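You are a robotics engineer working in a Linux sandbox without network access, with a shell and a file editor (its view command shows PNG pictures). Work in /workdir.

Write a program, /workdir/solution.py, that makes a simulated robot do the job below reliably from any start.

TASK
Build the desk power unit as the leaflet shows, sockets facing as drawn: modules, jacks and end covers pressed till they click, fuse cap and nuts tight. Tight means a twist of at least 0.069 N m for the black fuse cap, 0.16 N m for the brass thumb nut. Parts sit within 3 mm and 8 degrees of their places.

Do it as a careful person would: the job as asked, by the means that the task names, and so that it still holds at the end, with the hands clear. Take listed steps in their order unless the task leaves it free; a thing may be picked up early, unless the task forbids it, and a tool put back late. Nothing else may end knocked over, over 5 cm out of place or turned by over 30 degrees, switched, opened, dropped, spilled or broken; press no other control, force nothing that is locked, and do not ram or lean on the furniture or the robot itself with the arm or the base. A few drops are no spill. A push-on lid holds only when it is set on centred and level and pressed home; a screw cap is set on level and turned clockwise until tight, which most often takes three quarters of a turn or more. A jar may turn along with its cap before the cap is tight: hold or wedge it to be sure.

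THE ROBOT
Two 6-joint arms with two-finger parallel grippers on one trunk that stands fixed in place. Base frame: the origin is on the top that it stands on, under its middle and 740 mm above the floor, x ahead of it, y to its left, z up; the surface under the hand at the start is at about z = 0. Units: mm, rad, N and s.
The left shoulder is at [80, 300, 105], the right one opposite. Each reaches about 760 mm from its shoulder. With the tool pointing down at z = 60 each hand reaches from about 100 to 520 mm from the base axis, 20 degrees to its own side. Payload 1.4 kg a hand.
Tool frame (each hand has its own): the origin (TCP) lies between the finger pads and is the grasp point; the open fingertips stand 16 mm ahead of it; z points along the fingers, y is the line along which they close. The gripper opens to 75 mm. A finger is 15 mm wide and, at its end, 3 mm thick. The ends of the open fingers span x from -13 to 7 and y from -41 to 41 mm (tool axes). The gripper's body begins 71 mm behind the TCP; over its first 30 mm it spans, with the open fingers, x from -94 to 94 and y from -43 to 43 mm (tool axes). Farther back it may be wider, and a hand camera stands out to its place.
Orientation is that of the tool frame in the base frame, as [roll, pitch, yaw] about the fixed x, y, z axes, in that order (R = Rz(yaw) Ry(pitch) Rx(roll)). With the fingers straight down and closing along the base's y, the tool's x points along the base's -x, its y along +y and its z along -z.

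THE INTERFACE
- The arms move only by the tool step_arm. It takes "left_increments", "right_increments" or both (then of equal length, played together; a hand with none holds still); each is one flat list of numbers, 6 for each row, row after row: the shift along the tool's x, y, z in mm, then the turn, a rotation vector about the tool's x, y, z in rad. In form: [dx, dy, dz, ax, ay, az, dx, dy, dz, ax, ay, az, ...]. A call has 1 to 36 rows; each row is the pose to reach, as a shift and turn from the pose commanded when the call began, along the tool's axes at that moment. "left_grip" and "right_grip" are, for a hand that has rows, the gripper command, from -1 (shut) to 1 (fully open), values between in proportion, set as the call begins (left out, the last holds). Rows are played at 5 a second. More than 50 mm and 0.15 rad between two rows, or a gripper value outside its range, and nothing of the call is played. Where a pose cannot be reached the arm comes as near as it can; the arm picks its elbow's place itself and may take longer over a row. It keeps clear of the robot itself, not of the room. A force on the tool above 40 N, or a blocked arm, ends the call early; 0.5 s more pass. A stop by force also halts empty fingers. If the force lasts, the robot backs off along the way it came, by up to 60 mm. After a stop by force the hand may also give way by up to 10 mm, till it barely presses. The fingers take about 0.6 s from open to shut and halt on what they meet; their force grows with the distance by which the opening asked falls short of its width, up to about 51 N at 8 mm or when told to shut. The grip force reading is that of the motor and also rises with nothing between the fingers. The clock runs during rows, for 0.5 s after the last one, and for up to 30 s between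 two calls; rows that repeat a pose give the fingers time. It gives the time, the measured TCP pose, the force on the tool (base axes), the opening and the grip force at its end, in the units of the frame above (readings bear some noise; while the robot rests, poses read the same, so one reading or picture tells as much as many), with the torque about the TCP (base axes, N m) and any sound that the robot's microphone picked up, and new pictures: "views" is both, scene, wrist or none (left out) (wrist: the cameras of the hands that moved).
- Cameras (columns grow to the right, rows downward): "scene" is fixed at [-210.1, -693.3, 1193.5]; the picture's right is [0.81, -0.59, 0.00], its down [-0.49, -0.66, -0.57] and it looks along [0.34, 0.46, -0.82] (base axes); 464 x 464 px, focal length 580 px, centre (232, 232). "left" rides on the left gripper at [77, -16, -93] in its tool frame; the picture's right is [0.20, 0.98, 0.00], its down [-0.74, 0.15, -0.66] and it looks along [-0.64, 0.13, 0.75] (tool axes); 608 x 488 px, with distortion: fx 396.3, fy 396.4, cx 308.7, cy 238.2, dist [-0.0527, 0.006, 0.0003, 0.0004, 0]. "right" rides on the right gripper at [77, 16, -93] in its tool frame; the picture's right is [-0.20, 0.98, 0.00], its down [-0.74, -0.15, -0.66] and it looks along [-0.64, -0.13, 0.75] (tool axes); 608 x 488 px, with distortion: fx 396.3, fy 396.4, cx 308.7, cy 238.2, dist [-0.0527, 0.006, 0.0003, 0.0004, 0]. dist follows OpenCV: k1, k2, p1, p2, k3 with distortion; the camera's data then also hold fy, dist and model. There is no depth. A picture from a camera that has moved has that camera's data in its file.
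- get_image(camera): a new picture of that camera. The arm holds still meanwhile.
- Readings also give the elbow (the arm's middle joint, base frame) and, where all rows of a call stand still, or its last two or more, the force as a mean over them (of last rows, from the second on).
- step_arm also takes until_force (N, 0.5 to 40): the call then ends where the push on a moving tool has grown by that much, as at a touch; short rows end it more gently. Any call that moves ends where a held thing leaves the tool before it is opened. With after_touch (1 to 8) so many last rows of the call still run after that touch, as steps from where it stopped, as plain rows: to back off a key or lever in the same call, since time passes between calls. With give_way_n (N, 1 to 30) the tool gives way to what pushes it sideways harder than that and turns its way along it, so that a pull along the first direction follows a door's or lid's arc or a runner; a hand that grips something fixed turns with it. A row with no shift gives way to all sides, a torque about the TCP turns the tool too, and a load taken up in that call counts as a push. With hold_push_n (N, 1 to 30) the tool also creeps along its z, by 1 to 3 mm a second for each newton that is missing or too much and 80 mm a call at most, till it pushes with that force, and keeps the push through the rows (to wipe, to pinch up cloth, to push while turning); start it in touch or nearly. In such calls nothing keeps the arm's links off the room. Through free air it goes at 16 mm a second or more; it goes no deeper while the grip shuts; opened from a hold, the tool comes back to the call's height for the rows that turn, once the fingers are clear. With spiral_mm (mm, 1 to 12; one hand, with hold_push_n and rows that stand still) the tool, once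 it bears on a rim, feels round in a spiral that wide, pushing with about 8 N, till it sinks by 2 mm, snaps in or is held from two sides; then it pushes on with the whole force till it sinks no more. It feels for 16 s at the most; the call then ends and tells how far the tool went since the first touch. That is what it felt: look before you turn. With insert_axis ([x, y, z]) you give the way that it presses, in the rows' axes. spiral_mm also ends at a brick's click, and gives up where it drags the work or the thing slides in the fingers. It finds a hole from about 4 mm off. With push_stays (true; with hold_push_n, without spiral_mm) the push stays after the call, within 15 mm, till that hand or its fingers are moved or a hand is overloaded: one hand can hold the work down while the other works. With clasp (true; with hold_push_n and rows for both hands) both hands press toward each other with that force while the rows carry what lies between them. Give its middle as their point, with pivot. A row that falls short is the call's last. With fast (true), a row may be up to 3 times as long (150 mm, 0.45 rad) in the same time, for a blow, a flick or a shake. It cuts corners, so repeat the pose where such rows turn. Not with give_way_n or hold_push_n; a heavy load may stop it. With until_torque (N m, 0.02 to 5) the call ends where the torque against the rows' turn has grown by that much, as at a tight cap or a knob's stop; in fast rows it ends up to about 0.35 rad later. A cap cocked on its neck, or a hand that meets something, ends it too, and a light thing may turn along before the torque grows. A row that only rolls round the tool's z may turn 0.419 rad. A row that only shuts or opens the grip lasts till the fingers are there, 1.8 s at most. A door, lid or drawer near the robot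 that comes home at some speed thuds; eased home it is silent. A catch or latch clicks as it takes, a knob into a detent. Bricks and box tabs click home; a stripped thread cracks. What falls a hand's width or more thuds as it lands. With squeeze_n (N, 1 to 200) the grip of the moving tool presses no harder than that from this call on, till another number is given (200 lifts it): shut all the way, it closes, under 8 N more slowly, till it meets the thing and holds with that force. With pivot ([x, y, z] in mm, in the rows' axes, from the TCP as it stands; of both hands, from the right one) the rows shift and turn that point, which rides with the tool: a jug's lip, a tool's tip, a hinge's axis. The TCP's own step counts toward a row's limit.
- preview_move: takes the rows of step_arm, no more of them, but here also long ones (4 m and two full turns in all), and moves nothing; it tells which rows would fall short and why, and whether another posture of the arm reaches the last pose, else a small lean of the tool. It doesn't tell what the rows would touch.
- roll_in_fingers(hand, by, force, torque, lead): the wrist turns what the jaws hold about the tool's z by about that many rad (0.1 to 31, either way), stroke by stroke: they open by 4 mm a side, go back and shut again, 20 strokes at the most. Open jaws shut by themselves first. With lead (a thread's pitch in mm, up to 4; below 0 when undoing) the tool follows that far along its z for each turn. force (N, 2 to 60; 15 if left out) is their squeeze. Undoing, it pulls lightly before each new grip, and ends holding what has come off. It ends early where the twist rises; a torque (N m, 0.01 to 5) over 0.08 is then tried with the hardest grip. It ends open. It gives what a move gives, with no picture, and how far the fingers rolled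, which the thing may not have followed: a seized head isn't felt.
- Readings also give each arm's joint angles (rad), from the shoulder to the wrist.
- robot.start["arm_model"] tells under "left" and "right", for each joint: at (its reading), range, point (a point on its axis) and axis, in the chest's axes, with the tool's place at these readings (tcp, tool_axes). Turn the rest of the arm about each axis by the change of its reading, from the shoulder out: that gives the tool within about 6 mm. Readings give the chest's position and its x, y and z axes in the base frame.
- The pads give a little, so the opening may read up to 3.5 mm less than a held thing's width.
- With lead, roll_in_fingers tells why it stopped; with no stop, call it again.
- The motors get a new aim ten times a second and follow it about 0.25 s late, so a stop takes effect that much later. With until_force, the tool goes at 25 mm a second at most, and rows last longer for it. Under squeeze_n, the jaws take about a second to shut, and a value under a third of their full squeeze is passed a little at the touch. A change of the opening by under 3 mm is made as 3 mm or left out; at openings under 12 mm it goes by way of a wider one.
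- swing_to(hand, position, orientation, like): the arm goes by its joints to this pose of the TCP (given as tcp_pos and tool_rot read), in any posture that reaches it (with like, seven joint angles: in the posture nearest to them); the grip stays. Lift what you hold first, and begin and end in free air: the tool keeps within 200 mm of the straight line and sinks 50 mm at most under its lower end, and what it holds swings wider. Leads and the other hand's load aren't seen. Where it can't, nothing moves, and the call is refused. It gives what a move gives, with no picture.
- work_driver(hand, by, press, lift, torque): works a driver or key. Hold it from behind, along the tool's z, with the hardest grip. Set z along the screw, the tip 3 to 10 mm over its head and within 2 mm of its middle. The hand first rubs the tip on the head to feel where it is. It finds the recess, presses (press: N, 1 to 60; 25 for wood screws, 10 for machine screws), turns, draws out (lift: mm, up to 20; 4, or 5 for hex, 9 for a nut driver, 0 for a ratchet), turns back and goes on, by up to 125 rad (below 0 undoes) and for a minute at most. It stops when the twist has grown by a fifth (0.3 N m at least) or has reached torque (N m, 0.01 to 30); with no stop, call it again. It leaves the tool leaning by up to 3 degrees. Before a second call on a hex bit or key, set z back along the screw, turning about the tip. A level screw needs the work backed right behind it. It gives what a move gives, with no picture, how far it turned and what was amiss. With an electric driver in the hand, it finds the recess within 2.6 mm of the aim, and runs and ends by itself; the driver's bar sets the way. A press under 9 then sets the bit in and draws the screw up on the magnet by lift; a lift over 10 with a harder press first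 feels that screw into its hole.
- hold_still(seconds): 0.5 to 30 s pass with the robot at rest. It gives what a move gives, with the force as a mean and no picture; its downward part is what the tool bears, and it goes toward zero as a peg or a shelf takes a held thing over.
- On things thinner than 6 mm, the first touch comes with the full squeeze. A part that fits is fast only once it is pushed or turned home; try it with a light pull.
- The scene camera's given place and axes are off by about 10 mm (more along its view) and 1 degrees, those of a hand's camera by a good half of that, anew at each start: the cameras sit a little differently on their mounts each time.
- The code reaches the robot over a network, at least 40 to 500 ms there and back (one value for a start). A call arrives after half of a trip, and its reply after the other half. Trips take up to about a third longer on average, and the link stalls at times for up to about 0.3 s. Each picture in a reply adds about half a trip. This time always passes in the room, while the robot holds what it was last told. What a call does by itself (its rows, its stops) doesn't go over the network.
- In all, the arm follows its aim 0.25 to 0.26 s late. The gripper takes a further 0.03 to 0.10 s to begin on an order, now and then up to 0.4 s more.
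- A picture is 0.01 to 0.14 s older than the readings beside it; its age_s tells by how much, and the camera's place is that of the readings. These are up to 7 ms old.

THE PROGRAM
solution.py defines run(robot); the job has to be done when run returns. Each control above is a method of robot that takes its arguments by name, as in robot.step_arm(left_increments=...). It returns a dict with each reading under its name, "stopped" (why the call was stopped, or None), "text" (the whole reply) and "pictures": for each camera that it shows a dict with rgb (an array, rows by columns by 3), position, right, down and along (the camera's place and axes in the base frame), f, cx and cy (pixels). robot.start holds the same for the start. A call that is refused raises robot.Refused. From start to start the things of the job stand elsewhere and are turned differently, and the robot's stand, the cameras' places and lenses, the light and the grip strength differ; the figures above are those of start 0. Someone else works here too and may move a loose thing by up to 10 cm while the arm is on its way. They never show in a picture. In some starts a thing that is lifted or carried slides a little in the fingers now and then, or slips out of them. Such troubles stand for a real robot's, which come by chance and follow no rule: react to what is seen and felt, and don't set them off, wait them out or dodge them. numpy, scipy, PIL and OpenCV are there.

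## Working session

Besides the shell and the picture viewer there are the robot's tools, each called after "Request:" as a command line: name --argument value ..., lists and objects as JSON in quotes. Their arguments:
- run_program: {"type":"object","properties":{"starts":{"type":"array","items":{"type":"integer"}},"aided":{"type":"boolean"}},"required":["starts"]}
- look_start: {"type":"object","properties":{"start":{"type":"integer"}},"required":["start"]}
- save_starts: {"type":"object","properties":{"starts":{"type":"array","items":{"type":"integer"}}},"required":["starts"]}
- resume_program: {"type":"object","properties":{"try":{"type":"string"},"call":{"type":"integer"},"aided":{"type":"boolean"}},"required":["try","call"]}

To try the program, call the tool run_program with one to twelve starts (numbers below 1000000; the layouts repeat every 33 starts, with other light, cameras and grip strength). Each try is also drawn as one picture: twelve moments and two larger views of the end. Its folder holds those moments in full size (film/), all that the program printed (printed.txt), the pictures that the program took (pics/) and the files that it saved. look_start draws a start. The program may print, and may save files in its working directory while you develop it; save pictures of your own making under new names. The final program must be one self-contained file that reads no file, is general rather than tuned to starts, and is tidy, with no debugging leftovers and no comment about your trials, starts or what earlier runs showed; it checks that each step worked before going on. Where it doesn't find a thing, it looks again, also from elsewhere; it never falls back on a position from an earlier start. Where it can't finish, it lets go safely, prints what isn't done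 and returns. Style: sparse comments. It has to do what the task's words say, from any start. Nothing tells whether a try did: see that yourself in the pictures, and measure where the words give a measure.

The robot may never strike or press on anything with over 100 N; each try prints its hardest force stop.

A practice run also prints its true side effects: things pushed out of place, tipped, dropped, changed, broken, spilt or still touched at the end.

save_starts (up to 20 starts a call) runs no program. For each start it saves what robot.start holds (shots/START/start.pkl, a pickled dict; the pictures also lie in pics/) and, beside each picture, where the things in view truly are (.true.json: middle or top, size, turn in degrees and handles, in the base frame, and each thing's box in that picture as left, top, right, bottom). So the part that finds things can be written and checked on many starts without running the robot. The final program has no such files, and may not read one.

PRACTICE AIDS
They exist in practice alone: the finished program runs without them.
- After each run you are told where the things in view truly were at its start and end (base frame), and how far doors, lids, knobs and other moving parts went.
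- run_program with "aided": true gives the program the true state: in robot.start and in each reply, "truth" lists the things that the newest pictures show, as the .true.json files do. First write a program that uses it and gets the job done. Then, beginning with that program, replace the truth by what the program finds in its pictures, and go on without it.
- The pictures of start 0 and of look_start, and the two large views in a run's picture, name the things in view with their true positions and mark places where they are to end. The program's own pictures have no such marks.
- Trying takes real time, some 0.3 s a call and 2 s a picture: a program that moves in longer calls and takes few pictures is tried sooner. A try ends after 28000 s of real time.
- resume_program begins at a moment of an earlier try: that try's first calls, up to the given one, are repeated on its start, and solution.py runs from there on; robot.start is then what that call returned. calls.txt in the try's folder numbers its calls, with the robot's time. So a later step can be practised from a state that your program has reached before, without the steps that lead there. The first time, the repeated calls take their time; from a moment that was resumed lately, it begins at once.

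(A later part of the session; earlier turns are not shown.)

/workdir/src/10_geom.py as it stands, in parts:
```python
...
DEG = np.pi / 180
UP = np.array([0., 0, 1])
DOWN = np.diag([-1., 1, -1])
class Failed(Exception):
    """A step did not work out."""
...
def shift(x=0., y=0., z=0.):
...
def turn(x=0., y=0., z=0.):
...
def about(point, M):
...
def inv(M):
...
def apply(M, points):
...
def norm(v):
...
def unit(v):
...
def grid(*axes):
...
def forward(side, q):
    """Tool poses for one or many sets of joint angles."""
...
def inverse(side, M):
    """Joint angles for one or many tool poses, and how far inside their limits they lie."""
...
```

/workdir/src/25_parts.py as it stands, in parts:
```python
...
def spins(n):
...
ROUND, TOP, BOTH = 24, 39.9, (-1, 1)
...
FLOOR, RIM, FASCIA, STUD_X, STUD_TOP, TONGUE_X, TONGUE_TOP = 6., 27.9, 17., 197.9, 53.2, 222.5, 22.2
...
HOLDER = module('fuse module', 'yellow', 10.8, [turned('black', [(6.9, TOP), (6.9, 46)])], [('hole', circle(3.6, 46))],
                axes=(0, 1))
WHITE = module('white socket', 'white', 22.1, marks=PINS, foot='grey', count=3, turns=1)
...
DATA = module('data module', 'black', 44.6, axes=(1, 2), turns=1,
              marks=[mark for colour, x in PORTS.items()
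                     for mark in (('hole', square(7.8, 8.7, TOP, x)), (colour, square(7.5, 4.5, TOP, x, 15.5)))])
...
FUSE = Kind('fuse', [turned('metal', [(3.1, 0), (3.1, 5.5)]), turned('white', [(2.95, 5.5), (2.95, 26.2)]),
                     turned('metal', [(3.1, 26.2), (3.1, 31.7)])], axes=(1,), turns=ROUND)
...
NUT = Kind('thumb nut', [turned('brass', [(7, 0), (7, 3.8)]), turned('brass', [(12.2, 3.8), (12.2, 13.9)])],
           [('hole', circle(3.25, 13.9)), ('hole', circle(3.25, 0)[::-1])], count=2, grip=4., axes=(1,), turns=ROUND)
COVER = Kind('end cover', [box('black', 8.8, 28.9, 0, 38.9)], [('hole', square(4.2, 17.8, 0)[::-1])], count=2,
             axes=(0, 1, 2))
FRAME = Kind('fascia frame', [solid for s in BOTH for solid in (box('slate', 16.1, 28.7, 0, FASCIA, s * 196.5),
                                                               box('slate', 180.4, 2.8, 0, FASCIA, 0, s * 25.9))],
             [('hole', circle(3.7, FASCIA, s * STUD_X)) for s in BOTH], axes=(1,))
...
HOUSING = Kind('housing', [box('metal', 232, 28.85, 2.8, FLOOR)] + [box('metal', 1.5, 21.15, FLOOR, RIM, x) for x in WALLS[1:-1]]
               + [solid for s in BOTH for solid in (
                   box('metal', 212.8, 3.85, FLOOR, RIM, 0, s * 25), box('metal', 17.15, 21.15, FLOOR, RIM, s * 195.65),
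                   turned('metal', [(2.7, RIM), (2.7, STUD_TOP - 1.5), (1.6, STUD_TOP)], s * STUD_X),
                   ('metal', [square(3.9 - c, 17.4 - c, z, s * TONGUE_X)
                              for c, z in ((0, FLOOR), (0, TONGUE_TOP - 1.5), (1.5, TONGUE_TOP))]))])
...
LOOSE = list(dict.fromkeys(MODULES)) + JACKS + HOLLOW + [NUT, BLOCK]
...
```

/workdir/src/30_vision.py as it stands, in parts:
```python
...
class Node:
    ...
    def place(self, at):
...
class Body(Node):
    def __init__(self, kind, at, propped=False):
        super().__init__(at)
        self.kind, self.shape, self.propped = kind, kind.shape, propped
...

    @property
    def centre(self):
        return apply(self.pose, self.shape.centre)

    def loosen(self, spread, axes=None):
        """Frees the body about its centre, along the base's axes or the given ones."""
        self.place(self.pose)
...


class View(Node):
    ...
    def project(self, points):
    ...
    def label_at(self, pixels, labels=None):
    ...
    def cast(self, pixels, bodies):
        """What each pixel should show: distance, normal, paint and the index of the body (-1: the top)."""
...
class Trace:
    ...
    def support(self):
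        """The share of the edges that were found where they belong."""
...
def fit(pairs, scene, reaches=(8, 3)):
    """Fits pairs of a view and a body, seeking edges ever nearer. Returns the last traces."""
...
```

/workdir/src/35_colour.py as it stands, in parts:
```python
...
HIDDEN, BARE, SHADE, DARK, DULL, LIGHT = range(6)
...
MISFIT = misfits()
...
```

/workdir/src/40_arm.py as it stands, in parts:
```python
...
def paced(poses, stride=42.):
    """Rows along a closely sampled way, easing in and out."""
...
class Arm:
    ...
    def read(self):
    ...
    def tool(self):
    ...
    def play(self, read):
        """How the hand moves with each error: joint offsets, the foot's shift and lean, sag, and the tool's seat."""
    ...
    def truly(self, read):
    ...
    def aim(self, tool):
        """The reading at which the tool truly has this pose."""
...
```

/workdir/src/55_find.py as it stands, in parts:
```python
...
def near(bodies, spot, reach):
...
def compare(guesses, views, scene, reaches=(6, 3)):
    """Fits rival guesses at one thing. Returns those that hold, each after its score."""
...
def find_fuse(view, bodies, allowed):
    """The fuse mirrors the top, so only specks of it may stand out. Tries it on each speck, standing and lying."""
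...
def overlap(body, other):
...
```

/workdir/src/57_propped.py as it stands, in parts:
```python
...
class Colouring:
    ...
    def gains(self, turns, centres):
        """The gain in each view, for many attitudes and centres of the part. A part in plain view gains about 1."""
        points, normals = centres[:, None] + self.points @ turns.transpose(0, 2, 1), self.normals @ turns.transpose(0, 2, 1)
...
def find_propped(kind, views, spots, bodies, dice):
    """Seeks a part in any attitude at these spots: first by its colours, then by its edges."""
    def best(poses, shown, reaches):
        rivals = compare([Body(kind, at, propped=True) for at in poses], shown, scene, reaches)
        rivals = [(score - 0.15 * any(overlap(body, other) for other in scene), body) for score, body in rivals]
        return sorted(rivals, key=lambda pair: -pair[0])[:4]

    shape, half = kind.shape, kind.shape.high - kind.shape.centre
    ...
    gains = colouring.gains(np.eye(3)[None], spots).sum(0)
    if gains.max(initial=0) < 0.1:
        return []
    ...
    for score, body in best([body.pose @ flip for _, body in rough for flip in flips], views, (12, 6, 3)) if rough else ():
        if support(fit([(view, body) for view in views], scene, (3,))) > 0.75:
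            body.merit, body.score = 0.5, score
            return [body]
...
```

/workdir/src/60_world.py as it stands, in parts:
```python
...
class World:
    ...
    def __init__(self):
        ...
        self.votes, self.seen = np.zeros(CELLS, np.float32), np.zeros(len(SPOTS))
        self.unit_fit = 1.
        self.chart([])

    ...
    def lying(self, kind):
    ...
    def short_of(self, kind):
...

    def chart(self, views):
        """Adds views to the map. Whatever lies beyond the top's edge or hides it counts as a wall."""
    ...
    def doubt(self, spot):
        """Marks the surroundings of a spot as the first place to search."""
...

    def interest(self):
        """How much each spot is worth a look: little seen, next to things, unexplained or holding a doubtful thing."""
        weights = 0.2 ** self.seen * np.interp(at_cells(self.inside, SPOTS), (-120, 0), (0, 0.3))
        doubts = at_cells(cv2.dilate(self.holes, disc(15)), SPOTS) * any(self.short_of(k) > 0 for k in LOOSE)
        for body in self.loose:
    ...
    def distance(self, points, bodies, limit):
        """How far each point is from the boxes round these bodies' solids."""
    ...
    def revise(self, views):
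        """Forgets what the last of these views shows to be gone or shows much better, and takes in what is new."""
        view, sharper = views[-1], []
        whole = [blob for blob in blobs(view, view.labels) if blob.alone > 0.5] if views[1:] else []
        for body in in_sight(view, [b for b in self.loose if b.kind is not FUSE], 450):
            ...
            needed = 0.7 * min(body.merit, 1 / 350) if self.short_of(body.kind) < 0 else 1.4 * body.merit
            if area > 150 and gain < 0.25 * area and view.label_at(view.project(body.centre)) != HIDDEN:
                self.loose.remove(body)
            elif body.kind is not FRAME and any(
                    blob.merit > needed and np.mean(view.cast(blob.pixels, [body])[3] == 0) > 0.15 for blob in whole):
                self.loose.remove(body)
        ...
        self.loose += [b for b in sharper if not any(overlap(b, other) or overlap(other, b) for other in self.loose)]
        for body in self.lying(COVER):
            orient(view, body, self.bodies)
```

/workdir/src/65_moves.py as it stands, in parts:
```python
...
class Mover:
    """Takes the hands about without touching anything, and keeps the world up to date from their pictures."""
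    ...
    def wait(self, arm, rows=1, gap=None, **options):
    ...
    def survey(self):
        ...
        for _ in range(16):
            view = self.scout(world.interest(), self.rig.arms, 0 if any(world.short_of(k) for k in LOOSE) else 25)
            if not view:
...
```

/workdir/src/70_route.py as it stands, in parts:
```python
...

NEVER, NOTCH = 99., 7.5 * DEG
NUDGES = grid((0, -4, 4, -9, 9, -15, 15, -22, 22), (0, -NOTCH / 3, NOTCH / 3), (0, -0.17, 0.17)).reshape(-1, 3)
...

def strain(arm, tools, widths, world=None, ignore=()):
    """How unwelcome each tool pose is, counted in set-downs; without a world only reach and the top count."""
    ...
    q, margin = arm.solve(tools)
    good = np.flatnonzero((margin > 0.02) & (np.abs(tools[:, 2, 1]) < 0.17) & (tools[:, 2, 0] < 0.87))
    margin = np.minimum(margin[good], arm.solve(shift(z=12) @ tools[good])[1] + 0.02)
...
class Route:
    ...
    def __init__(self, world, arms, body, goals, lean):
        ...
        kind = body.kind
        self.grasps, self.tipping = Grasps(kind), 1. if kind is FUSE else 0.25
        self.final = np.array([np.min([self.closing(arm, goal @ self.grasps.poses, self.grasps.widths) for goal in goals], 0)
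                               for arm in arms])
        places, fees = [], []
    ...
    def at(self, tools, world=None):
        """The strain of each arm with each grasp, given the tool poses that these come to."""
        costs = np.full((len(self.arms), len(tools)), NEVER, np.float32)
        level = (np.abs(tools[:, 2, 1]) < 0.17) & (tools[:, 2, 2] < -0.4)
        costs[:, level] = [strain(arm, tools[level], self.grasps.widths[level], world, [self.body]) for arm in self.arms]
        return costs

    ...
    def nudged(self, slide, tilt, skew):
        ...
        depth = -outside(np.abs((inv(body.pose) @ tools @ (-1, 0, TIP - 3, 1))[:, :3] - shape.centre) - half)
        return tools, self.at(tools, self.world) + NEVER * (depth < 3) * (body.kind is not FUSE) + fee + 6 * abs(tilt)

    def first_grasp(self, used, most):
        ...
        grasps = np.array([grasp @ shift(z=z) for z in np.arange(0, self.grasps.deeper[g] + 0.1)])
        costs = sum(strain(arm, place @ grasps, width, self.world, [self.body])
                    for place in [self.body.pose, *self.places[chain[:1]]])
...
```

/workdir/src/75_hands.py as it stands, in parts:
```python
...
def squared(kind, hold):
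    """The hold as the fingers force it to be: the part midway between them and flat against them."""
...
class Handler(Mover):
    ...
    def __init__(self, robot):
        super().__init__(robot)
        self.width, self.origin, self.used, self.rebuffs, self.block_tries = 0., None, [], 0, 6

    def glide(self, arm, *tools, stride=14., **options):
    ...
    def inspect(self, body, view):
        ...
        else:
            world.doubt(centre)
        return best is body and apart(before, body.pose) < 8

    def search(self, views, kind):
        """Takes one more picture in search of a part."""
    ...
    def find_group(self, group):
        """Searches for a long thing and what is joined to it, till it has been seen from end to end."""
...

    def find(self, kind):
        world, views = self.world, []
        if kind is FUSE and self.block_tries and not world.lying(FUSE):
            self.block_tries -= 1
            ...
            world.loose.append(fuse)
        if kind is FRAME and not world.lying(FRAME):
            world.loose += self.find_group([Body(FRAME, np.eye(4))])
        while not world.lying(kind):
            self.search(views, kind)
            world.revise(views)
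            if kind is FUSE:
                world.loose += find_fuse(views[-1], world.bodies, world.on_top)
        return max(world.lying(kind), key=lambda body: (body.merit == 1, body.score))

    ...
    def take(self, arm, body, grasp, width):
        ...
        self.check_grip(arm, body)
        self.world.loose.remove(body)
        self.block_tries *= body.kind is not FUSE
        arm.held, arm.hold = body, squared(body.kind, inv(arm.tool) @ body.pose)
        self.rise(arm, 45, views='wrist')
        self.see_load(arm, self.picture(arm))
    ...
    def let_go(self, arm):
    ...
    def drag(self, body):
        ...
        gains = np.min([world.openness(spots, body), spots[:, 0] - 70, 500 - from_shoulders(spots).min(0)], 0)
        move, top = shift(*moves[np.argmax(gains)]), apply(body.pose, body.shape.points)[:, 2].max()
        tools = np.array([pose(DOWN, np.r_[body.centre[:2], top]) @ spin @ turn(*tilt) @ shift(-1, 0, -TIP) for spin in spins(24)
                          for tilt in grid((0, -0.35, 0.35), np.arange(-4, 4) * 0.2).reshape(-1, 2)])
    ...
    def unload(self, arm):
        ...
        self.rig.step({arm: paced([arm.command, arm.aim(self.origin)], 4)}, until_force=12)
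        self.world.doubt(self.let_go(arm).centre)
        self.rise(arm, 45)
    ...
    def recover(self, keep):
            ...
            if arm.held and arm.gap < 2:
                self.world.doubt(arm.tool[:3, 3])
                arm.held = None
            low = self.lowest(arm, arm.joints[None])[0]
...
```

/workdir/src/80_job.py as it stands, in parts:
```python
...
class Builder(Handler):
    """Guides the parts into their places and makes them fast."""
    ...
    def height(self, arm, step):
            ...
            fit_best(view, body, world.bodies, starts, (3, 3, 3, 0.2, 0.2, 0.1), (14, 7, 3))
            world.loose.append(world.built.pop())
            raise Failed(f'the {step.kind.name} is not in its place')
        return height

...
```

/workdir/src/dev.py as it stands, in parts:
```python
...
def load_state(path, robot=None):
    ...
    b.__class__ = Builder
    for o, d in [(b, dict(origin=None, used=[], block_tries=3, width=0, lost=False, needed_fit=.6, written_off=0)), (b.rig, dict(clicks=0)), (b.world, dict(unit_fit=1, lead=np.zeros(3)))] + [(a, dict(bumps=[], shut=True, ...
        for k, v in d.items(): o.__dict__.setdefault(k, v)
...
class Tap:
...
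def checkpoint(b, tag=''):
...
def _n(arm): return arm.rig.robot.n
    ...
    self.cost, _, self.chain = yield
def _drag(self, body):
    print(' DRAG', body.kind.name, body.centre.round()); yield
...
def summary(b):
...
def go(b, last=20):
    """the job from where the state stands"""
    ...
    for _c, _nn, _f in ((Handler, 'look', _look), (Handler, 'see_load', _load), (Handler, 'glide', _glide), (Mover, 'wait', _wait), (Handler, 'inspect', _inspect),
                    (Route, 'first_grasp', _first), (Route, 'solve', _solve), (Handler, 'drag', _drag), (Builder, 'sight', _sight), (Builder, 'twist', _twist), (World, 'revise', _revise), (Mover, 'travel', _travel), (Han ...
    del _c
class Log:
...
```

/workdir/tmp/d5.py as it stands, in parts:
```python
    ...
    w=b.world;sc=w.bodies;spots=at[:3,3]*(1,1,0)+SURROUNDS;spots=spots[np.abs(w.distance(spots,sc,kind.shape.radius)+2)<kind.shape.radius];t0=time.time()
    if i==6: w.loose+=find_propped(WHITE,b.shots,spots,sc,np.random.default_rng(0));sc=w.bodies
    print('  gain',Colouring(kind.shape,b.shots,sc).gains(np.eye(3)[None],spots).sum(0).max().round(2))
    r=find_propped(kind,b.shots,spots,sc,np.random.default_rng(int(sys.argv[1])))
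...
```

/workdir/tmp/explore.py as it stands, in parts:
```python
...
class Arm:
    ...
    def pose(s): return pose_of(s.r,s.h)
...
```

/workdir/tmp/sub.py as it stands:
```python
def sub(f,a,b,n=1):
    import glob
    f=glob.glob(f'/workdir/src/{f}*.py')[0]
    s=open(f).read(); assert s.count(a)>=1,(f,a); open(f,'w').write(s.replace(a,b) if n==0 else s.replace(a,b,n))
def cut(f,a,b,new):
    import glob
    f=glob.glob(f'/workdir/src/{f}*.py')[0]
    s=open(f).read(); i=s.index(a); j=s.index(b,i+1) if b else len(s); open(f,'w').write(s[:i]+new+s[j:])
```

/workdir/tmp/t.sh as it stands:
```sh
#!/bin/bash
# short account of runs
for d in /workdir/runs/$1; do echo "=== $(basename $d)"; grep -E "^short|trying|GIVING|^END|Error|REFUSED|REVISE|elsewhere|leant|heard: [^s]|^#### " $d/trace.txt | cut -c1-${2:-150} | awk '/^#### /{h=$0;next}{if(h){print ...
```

```bash
cd /workdir/tmp && python3 - <<'E'
from sub import *
sub('57',""" A part in plain view gains about 1.""","")
sub('57',"""        rivals = [(score - 0.15 * any(overlap(body, other) for other in scene), body) for score, body in rivals]
        return sorted(rivals, key=lambda pair: -pair[0])[:4]
""","""        rivals = [pair for pair in rivals if not any(overlap(pair[1], b) for b in scene if b.kind not in (HOUSING, HOLDER, DATA))]
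        return sorted(rivals, key=lambda pair: -pair[0])[:4]
""")
sub('57',"gains.max(initial=0) < 0.1","gains.max(initial=0) < 0.04")
sub('57',"""        if support(fit([(view, body) for view in views], scene, (3,))) > 0.75:
""","""        gain = colouring.gains(body.pose[None, :3, :3], body.centre[None]).sum()
        if gain > 0.03 and support(fit([(view, body) for view in views], scene, (3,))) > 0.75:
""")
# world
sub('60',"""        self.unit_fit = 1.
""","""        self.unit_fit, self.leads = 1., {}
""")
sub('60',"""    def chart(self, views):""","""    @property
    def missing(self):
        return sum(max(self.short_of(kind), 0) for kind in LOOSE)

    def chart(self, views):""")
sub('60',"""    def interest(self):""","""    def lose(self, body):
        \"\"\"Forgets where a part is, but for the spot at which to begin the search for it.\"\"\"
        self.loose, self.leads[body.kind] = [b for b in self.loose if b is not body], body.centre
        self.doubt(body.centre)

    def probe(self, kind, views, dice):
        \"\"\"Seeks a lost part on and against the things round the spot where it was last.\"\"\"
        if kind in self.leads and kind in LOOSE:
            spots, radius = self.leads[kind] * (1, 1, 0) + SURROUNDS, kind.shape.radius
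            spots = spots[np.abs(self.distance(spots, self.bodies, radius) + 2) < radius]
            self.loose += find_propped(kind, views, spots, self.bodies, dice)

    def interest(self):""")
sub('60',"* any(self.short_of(k) > 0 for k in LOOSE)","* (self.missing > 0)")
sub('60',"""        view, sharper = views[-1], []
""","""        view, sharper, gone = views[-1], [], []
""")
sub('60',"""!= HIDDEN:
                self.loose.remove(body)
""","""!= HIDDEN:
                self.loose.remove(body)
                gone.append(body)
""")
sub('60',"""        for body in self.lying(COVER):""","""        for body in gone:
            if body.merit > 1 / 350 and self.short_of(body.kind) > 0:
                self.lose(body)
        for body in self.lying(COVER):""")
# hands
sub('75',"""        self.width, self.origin, self.used, self.rebuffs, self.block_tries = 0., None, [], 0, 6
""","""        self.width, self.origin, self.used = 0., None, []
        self.rebuffs, self.block_tries, self.written_off = 0, 6, 0
""")
sub('75',"""        else:
            world.doubt(centre)
""","""        else:
            body.place(before)
            world.lose(body)
            world.probe(body.kind, [view], self.dice)
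""")
sub('75',"""    def find(self, kind):
""","""    def find(self, kind):
        \"\"\"The best known part of a kind. Other parts that have gone missing are sought too, so as not to be hit.\"\"\"
""")
sub('75',"""        while not world.lying(kind):
            self.search(views, kind)
            world.revise(views)
            if kind is FUSE:
                world.loose += find_fuse(views[-1], world.bodies, world.on_top)
""","""        while not world.lying(kind) or world.missing > self.written_off and len(views) < 6:
            self.search(views, kind)
            world.revise(views)
            if kind is FUSE and not world.lying(FUSE):
                world.loose += find_fuse(views[-1], world.bodies, world.on_top)
            for short in [k for k in LOOSE if world.short_of(k) > 0 and len(views) % 2 == 0]:
                world.probe(short, views[-6:], self.dice)
        self.written_off = world.missing
""")
sub('75',"""        self.world.loose.remove(body)
        self.world.doubt(body.centre)
        if self.rebuffs""","""        self.world.lose(body)
        if self.rebuffs""")
sub('75',"self.world.doubt(self.let_go(arm).centre)","self.world.lose(self.let_go(arm))")
sub('75',"""                self.world.doubt(arm.tool[:3, 3])
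""","""                arm.held.place(arm.tool @ arm.hold)
                self.world.lose(arm.held)
""")
sub('75',"""        arm.held, arm.hold = body, squared(body.kind, inv(arm.tool) @ body.pose)
""","""        arm.held, arm.hold, body.propped = body, squared(body.kind, inv(arm.tool) @ body.pose), False
""")
sub('75',"""        move, top = shift(*moves[np.argmax(gains)]), apply(body.pose, body.shape.points)[:, 2].max()
        tools = np.array([pose(DOWN, np.r_[body.centre[:2], top]) @ spin""","""        move, above = shift(*moves[np.argmax(gains)]), body.centre + 100 * UP
        top = above - UP * body.shape.cast(apply(inv(body.pose), above), -body.pose[2:3, :3])[0]
        tools = np.array([pose(DOWN, top) @ spin""")
# route
sub('70',"def strain(arm, tools, widths, world=None, ignore=()):","def strain(arm, tools, widths, world=None, ignore=(), slant=LEVEL):")
sub('70',"(np.abs(tools[:, 2, 1]) < 0.17) & (tools[:, 2, 0] < 0.87)","(np.abs(tools[:, 2, 1]) < slant) & (tools[:, 2, 0] < 0.87)")
sub('70',"NEVER, NOTCH = 99., 7.5 * DEG","NEVER, NOTCH, LEVEL = 99., 7.5 * DEG, 0.17")
sub('70',"""1. if kind is FUSE else 0.25
""","""1. if kind is FUSE else 0.25
        self.slant = 0.5 if body.propped else LEVEL
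""")
sub('70',"""(np.abs(tools[:, 2, 1]) < 0.17) & (tools[:, 2, 2] < -0.4)
        costs[:, level] = [strain(arm, tools[level], self.grasps.widths[level], world, [self.body]) for arm in self.arms]
""","""(np.abs(tools[:, 2, 1]) < self.slant) & (tools[:, 2, 2] < -0.4)
        tools, widths = tools[level], self.grasps.widths[level]
        costs[:, level] = [strain(arm, tools, widths, world, [self.body], self.slant) for arm in self.arms]
""")
sub('70',"""        return tools, self.at(tools, self.world) + NEVER""","""        fee = fee + 8 * np.maximum(np.abs(tools[:, 2, 1]) - LEVEL, 0)
        return tools, self.at(tools, self.world) + NEVER""")
sub('70',"strain(arm, place @ grasps, width, self.world, [self.body])","strain(arm, place @ grasps, width, self.world, [self.body], self.slant)")
sub('80',"""            world.loose.append(world.built.pop())
""","""            world.loose.append(world.built.pop())
            body.propped = True
""")
sub('65',"0 if any(world.short_of(k) for k in LOOSE) else 25","0 if any(map(world.short_of, LOOSE)) else 25")
s=open('../src/dev.py').read().replace("lead=np.zeros(3)","leads={}")
s=s.replace("def _drag(self, body):","""def _probe(self, kind, views, dice):
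    n, t = len(self.loose), time.time(); yield
    print(f'  {_n(views[-1].arm)} PROBE {kind.name} {time.time() - t:.0f}s', *[(b.centre.round(), b.pose[2, :3], round(b.score, 2)) for b in self.loose[n:]])
def _drag(self, body):""").replace("(Handler, 'drag', _drag),","(Handler, 'drag', _drag), (World, 'probe', _probe),")
open('../src/dev.py','w').write(s)
E
grep -n "def inspect" -A32 ../src/75_hands.py
```

```text
88:    def inspect(self, body, view):
89-        """Takes a close look at a lying part. Returns whether it is what and where it was believed to be."""
90-        def belief(score, guess):
91-            if guess is body:
92-                return score + (0.25 if body.kind in HOLLOW else 0.04)
93-            return score - surplus(guess, world.bodies)
94-
95-        world, before, centre = self.world, body.pose, body.centre
96-        world.loose.remove(body)
97-        scene, guesses = near(world.bodies, centre, 150), [body]
98-        if body.kind in LOOSE:
99-            guesses += [Body(body.kind, about(centre, spin) @ before) for spin in spins(4)[1:]]
100-            guesses += [Body(NUT, before @ about(NUT.shape.centre, turn(y=np.pi)))] * (body.kind is NUT)
101-            guesses += [guess for blob in blobs(view, unexplained(view, scene))
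102-                        if blob.alone > 0.7 and norm(blob.spot - centre) < 30 for guess in likely(blob)]
103-        score, best = max(compare(guesses, [view], scene, (12, 6, 3)), key=lambda pair: belief(*pair), default=(0, None))
104-        if best:
105-            best.merit, best.score = 1., score
106-            world.loose.append(best)
107-            if best.kind in HOLLOW:
108-                orient(view, best, scene)
109-            if best.kind is NUMBER and not best.certainty:
110-                read_number(view, best, scene)
111-        else:
112-            body.place(before)
113-            world.lose(body)
114-            world.probe(body.kind, [view], self.dice)
115-        return best is body and apart(before, body.pose) < 8
116-
117-    def search(self, views, kind):
118-        """Takes one more picture in search of a part."""
119-        world = self.world
120-        if len(views) > 22:
```

```bash
cd /workdir && cat > src/57_propped.py <<'E'
# ---------------------------------------------------------------- parts that have fallen onto other things

CUBE_TURNS = Rotation.create_group('O').as_matrix()
SURROUNDS = grid(np.arange(-136, 137, 8), np.arange(-136, 137, 8), (15, 35, 55)).reshape(-1, 3)


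class Colouring:
    """By how much the colours of some views go better with a part in front of the known things than without it."""
    GRAIN = 3

    def __init__(self, shape, views, scene):
        half, ticks, skin, self.maps = shape.high - shape.centre, np.arange(-2.5, 3) / 3, [], []
        for axis, sign in itertools.product(range(3), BOTH):
            eye = 1e5 * sign * np.eye(3)[axis]
            rays = unit(half * np.roll(grid([0], ticks, ticks).reshape(-1, 3), axis, 1) - eye)
            hits = zip(rays, *shape.cast(shape.centre + eye, rays))
            skin += [(eye + ray * far, normal * half.mean() / half[axis], paint) for ray, far, normal, paint in hits if far < np.inf]
        self.points, self.faces, self.paints = (np.array(column) for column in zip(*skin))
        for view in views:
            pixels = grid(*[np.arange(1, n + 1, self.GRAIN) for n in view.size])
            depths, _, paints, _ = view.cast(pixels.reshape(-1, 2), scene)
            self.maps.append((view, depths.reshape(pixels.shape[:2]), paints.reshape(pixels.shape[:2])))

    def gains(self, turns, centres):
        """The gain in each view, for many attitudes and centres of the part."""
        points, faces = centres[:, None] + self.points @ turns.transpose(0, 2, 1), self.faces @ turns.transpose(0, 2, 1)
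        gains = []
        for view, depths, paints in self.maps:
            pixels, rays = view.project(points), view.eye - points
            at, labels = tuple(np.int32(pixels.clip(0, view.size - 1) / self.GRAIN).transpose(2, 0, 1)), view.label_at(pixels)
            areas = np.maximum((faces * rays).sum(2), 0) * (norm(rays) < depths[at] + 2) * 500 ** 2 / norm(rays) ** 3
            gains.append((areas * (MISFIT[paints[at], labels] - MISFIT[self.paints, labels])).mean(1))
        return np.array(gains)


def scatter(lost, colouring, spot, dice, count=600):
    """Attitudes and centres round a spot, each shaken towards where the colours suit it; the better third of them."""
    def tilts(spread):
        return Rotation.from_rotvec(dice.normal(size=(count, 3)) * spread).as_matrix()

    if lost.kind is FRAME:
        turns = lost.pose[:3, :3] @ tilts((0.3, 0.04, 0.08))
    else:
        rests = dice.choice(spins(48), count) @ dice.choice(lost.kind.rests, count)
        turns = tilts(dice.uniform(0, 0.5, (count, 1))) @ rests[:, :3, :3]
    centres, best = np.tile(spot, (count, 1)), np.full(count, -np.inf)
    for size in np.geomspace(1, 0.2, 40):
        tried = tilts(size * np.array([1.5, 1.5, 7]) / lost.shape.radius) @ turns, dice.normal(centres, 6 * size)
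        gains = colouring.gains(*tried).sum(0)
        better = gains > best
        turns[better], centres[better], best[better] = tried[0][better], tried[1][better], gains[better]
    chosen = np.argsort(-best)[:count // 3]
    return turns[chosen], centres[chosen]


def find_propped(lost, views, spots, bodies, dice):
    """Seeks a lost part in any attitude at these spots: first by its colours, then by its edges."""
    def best(poses, shown, reaches):
        rivals = compare([Body(lost.kind, at, propped=True) for at in poses], shown, scene, reaches) if poses else []
        return sorted((pair for pair in rivals if not any(overlap(pair[1], b) for b in solid)), key=lambda pair: -pair[0])[:4]

    shape, half = lost.shape, lost.shape.high - lost.shape.centre
    colouring = Colouring(shape, views, bodies)
    gains = colouring.gains(lost.pose[None, :3, :3], spots).sum(0)
    if gains.max(initial=0) < 0.04:
        return []
    spot = spots[np.argmax(gains)]
    scene = near(bodies, spot, 90 + shape.radius)
    solid = [body for body in scene if body.kind not in (HOUSING, HOLDER, DATA) and lost.kind is not FRAME]
    turns, centres = scatter(lost, colouring, spot, dice)
    views = [views[i] for i in np.argsort(-colouring.gains(turns, centres).sum(1))[:3]]
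    rough = best([pose(R, centre) @ shift(*-shape.centre) for R, centre in zip(turns, centres)], views[:2], (20, 10, 4))
    flips = [about(shape.centre, pose(R)) for R in CUBE_TURNS if np.abs(np.abs(R @ half) - half).max() < 3]
    for score, body in best([body.pose @ flip for _, body in rough for flip in flips], views, (12, 6, 3)):
        gain = colouring.gains(body.pose[None, :3, :3], body.centre[None]).sum()
        if gain > 0.03 and support(fit([(view, body) for view in views], scene, (3,))) > 0.75:
            body.merit, body.score = 0.5, score
            return [body]
    return []


E
cd tmp && python3 - <<'E'
from sub import *
sub('60',"""        \"\"\"Forgets where a part is, but for the spot at which to begin the search for it.\"\"\"
        self.loose, self.leads[body.kind] = [b for b in self.loose if b is not body], body.centre
""","""        \"\"\"Takes a part off the map. The search for it begins where it was last.\"\"\"
        self.loose, self.lost[body.kind] = [b for b in self.loose if b is not body], body
""")
sub('60',"self.unit_fit, self.leads = 1., {}","self.unit_fit, self.lost = 1., {}")
cut('60',"        if kind in self.leads","    def interest","""        if kind in self.lost and kind is not FUSE:
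            spots, reach = self.lost[kind].centre * (1, 1, 0) + SURROUNDS, min(kind.shape.radius, 50)
            spots = spots[np.abs(self.distance(spots, self.bodies, reach) + 2) < reach]
            self.loose += find_propped(self.lost[kind], views, spots, self.bodies, dice)

""")
sub('75',"Body(body.kind, about(centre, spin) @ before) for","Body(body.kind, about(centre, spin) @ before, body.propped) for")
sub('75',"turn(y=np.pi)))] * (body.kind is NUT)","turn(y=np.pi)), body.propped)] * (body.kind is NUT)")
sub('75',"len(views) < 6:","len(views) < 8:")
s=open('../src/dev.py').read().replace("leads={}","lost={}");open('../src/dev.py','w').write(s)
s=open('d5.py').read()
s=s.replace("find_propped(WHITE,","find_propped(Body(WHITE,at),").replace("find_propped(kind,","find_propped(Body(kind,at),")
open('d5.py','w').write(s)
E
grep -n "self.lost" ../src/80_job.py | head -3
(python3 d5.py 1 > o1.txt; ) & (sleep 8; python3 d5.py 2 > o2.txt); wait; paste o1.txt o2.txt | cut -c1-150
```

```text
34:        self.lost, self.needed_fit, self.presses = False, 0., 0
52:        self.lost = False
55:        self.lost = self.world.unit_fit < self.needed_fit
23 14 fuse cap [295. 272.  56.] [286. 289.  89.]	23 14 fuse cap [295. 272.  56.] [286. 289.  89.]
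  gain 0.02	  gain 0.02
   none	   none
24 1 fuse module [341. 128.  18.] [284. 189.  82.]	24 1 fuse module [341. 128.  18.] [284. 189.  82.]
  gain 2.11	  gain 2.11
   [339. 130.  18.] [-0.9  -0.   -0.43] 1.2 20	   [339. 130.  18.] [-0.9  -0.   -0.43] 1.2 21
24 7 data module [ 334. -169.   33.] [ 321. -152.   88.]	24 7 data module [ 334. -169.   33.] [ 321. -152.   88.]
  gain -0.11	  gain -0.11
   [ 333. -167.   33.] [-0.2   0.32  0.93] 0.95 23	   [ 333. -167.   33.] [-0.2   0.32  0.93] 0.95 23
26 4 white socket [338. 236.  31.] [285. 171.  87.]	26 4 white socket [338. 236.  31.] [285. 171.  87.]
  gain 1.52	  gain 1.52
   [336. 237.  31.] [ 0.57 -0.82  0.11] 1.15 28	   [336. 237.  31.] [ 0.57 -0.82  0.11] 1.15 28
31 3 white socket [334. 137.  34.] [283. 114.  88.]	31 3 white socket [334. 137.  34.] [283. 114.  88.]
  gain 1.35	  gain 1.35
   [333. 137.  33.] [ 0.02 -0.78  0.63] 1.14 26	   [333. 137.  33.] [ 0.02 -0.78  0.63] 1.14 25
31 6 charger module [384. 137.  20.] [344.  93.  93.]	31 6 charger module [384. 137.  20.] [344.  93.  93.]
  gain 0.96	  gain 0.96
   [382. 138.  19.] [-0.87  0.5   0.04] 1.03 44	   [382. 138.  19.] [-0.87  0.5   0.04] 0.99 45
32 7 data module [275. -54.  48.] [282. -63.  83.]	32 7 data module [275. -54.  48.] [282. -63.  83.]
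  gain -0.21	  gain -0.21
   [274. -54.  48.] [0. 0. 1.] 1.23 33	   [274. -54.  48.] [0. 0. 1.] 1.22 32
```

```bash
cd /workdir/tmp && python3 - <<'E'
from sub import *
sub('57',"MISFIT[self.paints, labels])).mean(1))","self.MISFIT[self.paints, labels])).mean(1))")
sub('57',"    GRAIN = 3\n","    GRAIN, MISFIT = 3, MISFIT * np.where(MISFIT > 0.38, 1, 0.3)\n")
s=open('d5.py').read().replace("gains(np.eye(3)[None],spots)","gains(at[None,:3,:3],spots)");open('d5.py','w').write(s)
E
(python3 d5.py 1 > o1.txt; ) & (sleep 8; python3 d5.py 2 > o2.txt); wait; paste o1.txt o2.txt | cut -c1-150
```

```text
23 14 fuse cap [295. 272.  56.] [286. 289.  89.]	23 14 fuse cap [295. 272.  56.] [286. 289.  89.]
  gain 0.11	  gain 0.11
   [294. 273.  57.] [-0.01 -0.    1.  ] 0.8 11	   [294. 273.  56.] [-0. -0.  1.] 0.87 11
24 1 fuse module [341. 128.  18.] [284. 189.  82.]	24 1 fuse module [341. 128.  18.] [284. 189.  82.]
  gain 1.76	  gain 1.76
   [339. 130.  18.] [-0.9  -0.   -0.43] 1.2 19	   [339. 130.  18.] [-0.9  -0.   -0.43] 1.21 20
24 7 data module [ 334. -169.   33.] [ 321. -152.   88.]	24 7 data module [ 334. -169.   33.] [ 321. -152.   88.]
  gain 0.37	  gain 0.37
   [ 333. -167.   33.] [-0.2   0.32  0.93] 0.95 24	   [ 333. -167.   33.] [-0.2   0.32  0.93] 0.95 23
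26 4 white socket [338. 236.  31.] [285. 171.  87.]	26 4 white socket [338. 236.  31.] [285. 171.  87.]
  gain 1.6	  gain 1.6
   [336. 237.  31.] [ 0.57 -0.82  0.11] 1.16 29	   [336. 237.  31.] [ 0.57 -0.82  0.11] 1.15 28
31 3 white socket [334. 137.  34.] [283. 114.  88.]	31 3 white socket [334. 137.  34.] [283. 114.  88.]
  gain 1.41	  gain 1.41
   [333. 137.  33.] [ 0.02 -0.78  0.63] 1.14 25	   [333. 137.  33.] [ 0.02 -0.78  0.63] 1.13 25
31 6 charger module [384. 137.  20.] [344.  93.  93.]	31 6 charger module [384. 137.  20.] [344.  93.  93.]
  gain 1.12	  gain 1.12
   [382. 138.  19.] [-0.87  0.5   0.04] 1.03 46	   none
32 7 data module [275. -54.  48.] [282. -63.  83.]	32 7 data module [275. -54.  48.] [282. -63.  83.]
  gain 0.99	  gain 0.99
   [274. -54.  48.] [0. 0. 1.] 1.22 30	   [274. -54.  48.] [0. 0. 1.] 1.23 30
```

```bash
cd /workdir/tmp && python3 - <<'E'
from sub import *
sub('75',"""    def find(self, kind):
""","""    def find_frame(self):
        \"\"\"Searches the top for the frame; if it has slipped from the fingers, first the unit.\"\"\"
        world, views = self.world, []
        while FRAME in world.lost and world.lost[FRAME].centre[2] > RIM and len(views) < 8 and not world.lying(FRAME):
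            self.search(views, FRAME)
            if len(views) % 2 == 0:
                world.probe(FRAME, views, self.dice)
        if not world.lying(FRAME):
            world.loose += self.find_group([Body(FRAME, np.eye(4))])

    def find(self, kind):
""")
sub('75',"""        if kind is FRAME and not world.lying(FRAME):
            world.loose += self.find_group([Body(FRAME, np.eye(4))])
        while not""","""        if kind is FRAME:
            self.find_frame()
        while not""")
sub('80',"self.lost","self.adrift",0)
s=open('../src/dev.py').read().replace("lost=False","adrift=False");open('../src/dev.py','w').write(s)
E
cd .. && cat > src/x15.py <<'E'


_travel0, _dropped = Mover.travel, set()
def _clumsy(self, arm, tool, *a, **k):
    key = len(self.world.built) - 1
    if arm.held and key in _plan and key not in _dropped and sys._getframe(1).f_code.co_name == 'guide':
        _dropped.add(key)
        way = self.way(arm, inverse(arm.side, arm.aim(tool))[0])
        rows = paced([arm.command, *forward(arm.side, way[1:])])
        spots = np.array([arm.truly(r) @ arm.hold @ np.r_[arm.held.shape.centre, 1] for r in rows])[:, :3] * (1, 1, 0) + 4 * UP
        ok = np.flatnonzero(self.world.distance(spots, self.world.built[:1], 40) < (30 if arm.held.kind is FRAME else 3))
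        i = int(np.clip(_rng.choice(ok) - 1, 1, len(rows) - 1))
        self.play(arm, rows[:i])
        checkpoint(self, 'before drop')
        print('leant: forced drop at', (arm.tool @ arm.hold)[:3, 3].round(), i, len(rows))
        self.play(arm, [rows[i] @ turn(*_rng.normal(0, .03, 3) * (.3 if arm.held.kind is FRAME else 1))] * 4, min(self.width + 15, 75)); self.wait(arm, 5, 0)
        raise Failed('the held thing left the tool')
    return _travel0(self, arm, tool, *a, **k)
Mover.travel = _clumsy


def run(robot):
    global _rng, _plan
    _rng = np.random.default_rng(int(robot.start['pictures']['scene']['rgb'].sum()))
    _plan = set(_rng.choice(9, 3, replace=False)) | {int(_rng.integers(9, 13)), 14, 15, int(_rng.integers(16, 18)), int(_rng.integers(18, 20))}
    with Log():
        b = Builder(Tap(robot))
        print('plan', sorted(map(int, _plan)))
        print('views', len(b.survey())); summary(b); checkpoint(b, 'survey')
        go(b)
E
./mk x15; cat tmp/u.sh tmp/s.sh
```

```text
#!/bin/bash
/workdir/tmp/t.sh "$1" ${2:-130} | grep -v "REVISE\|forced drop\|again: the held thing left\|heard: thud\|^short" | awk '/^####/{h=$0;next}{if(h && $0 !~ /^END|^===/){print h};h="";print}' | uniq -c | sed 's/^ *1 //'
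#!/bin/bash
# tmp/s.sh run step [pattern] [lines]
sed -n "/^#### STEP $2 /,/^#### STEP $(($2+1)) /p" /workdir/runs/$1/trace.txt | grep -E "${3:-take|put|sight|HEIGHT|twist|heard|hold_push|trying|inspect|REVISE}" | sed 's/slack.*unit/unit/; s/ M \[.*//; s/insert_axis.*moved/moved/; s/  */ /g' | cut -c1-${5:-130} | head -${4:-50}
```

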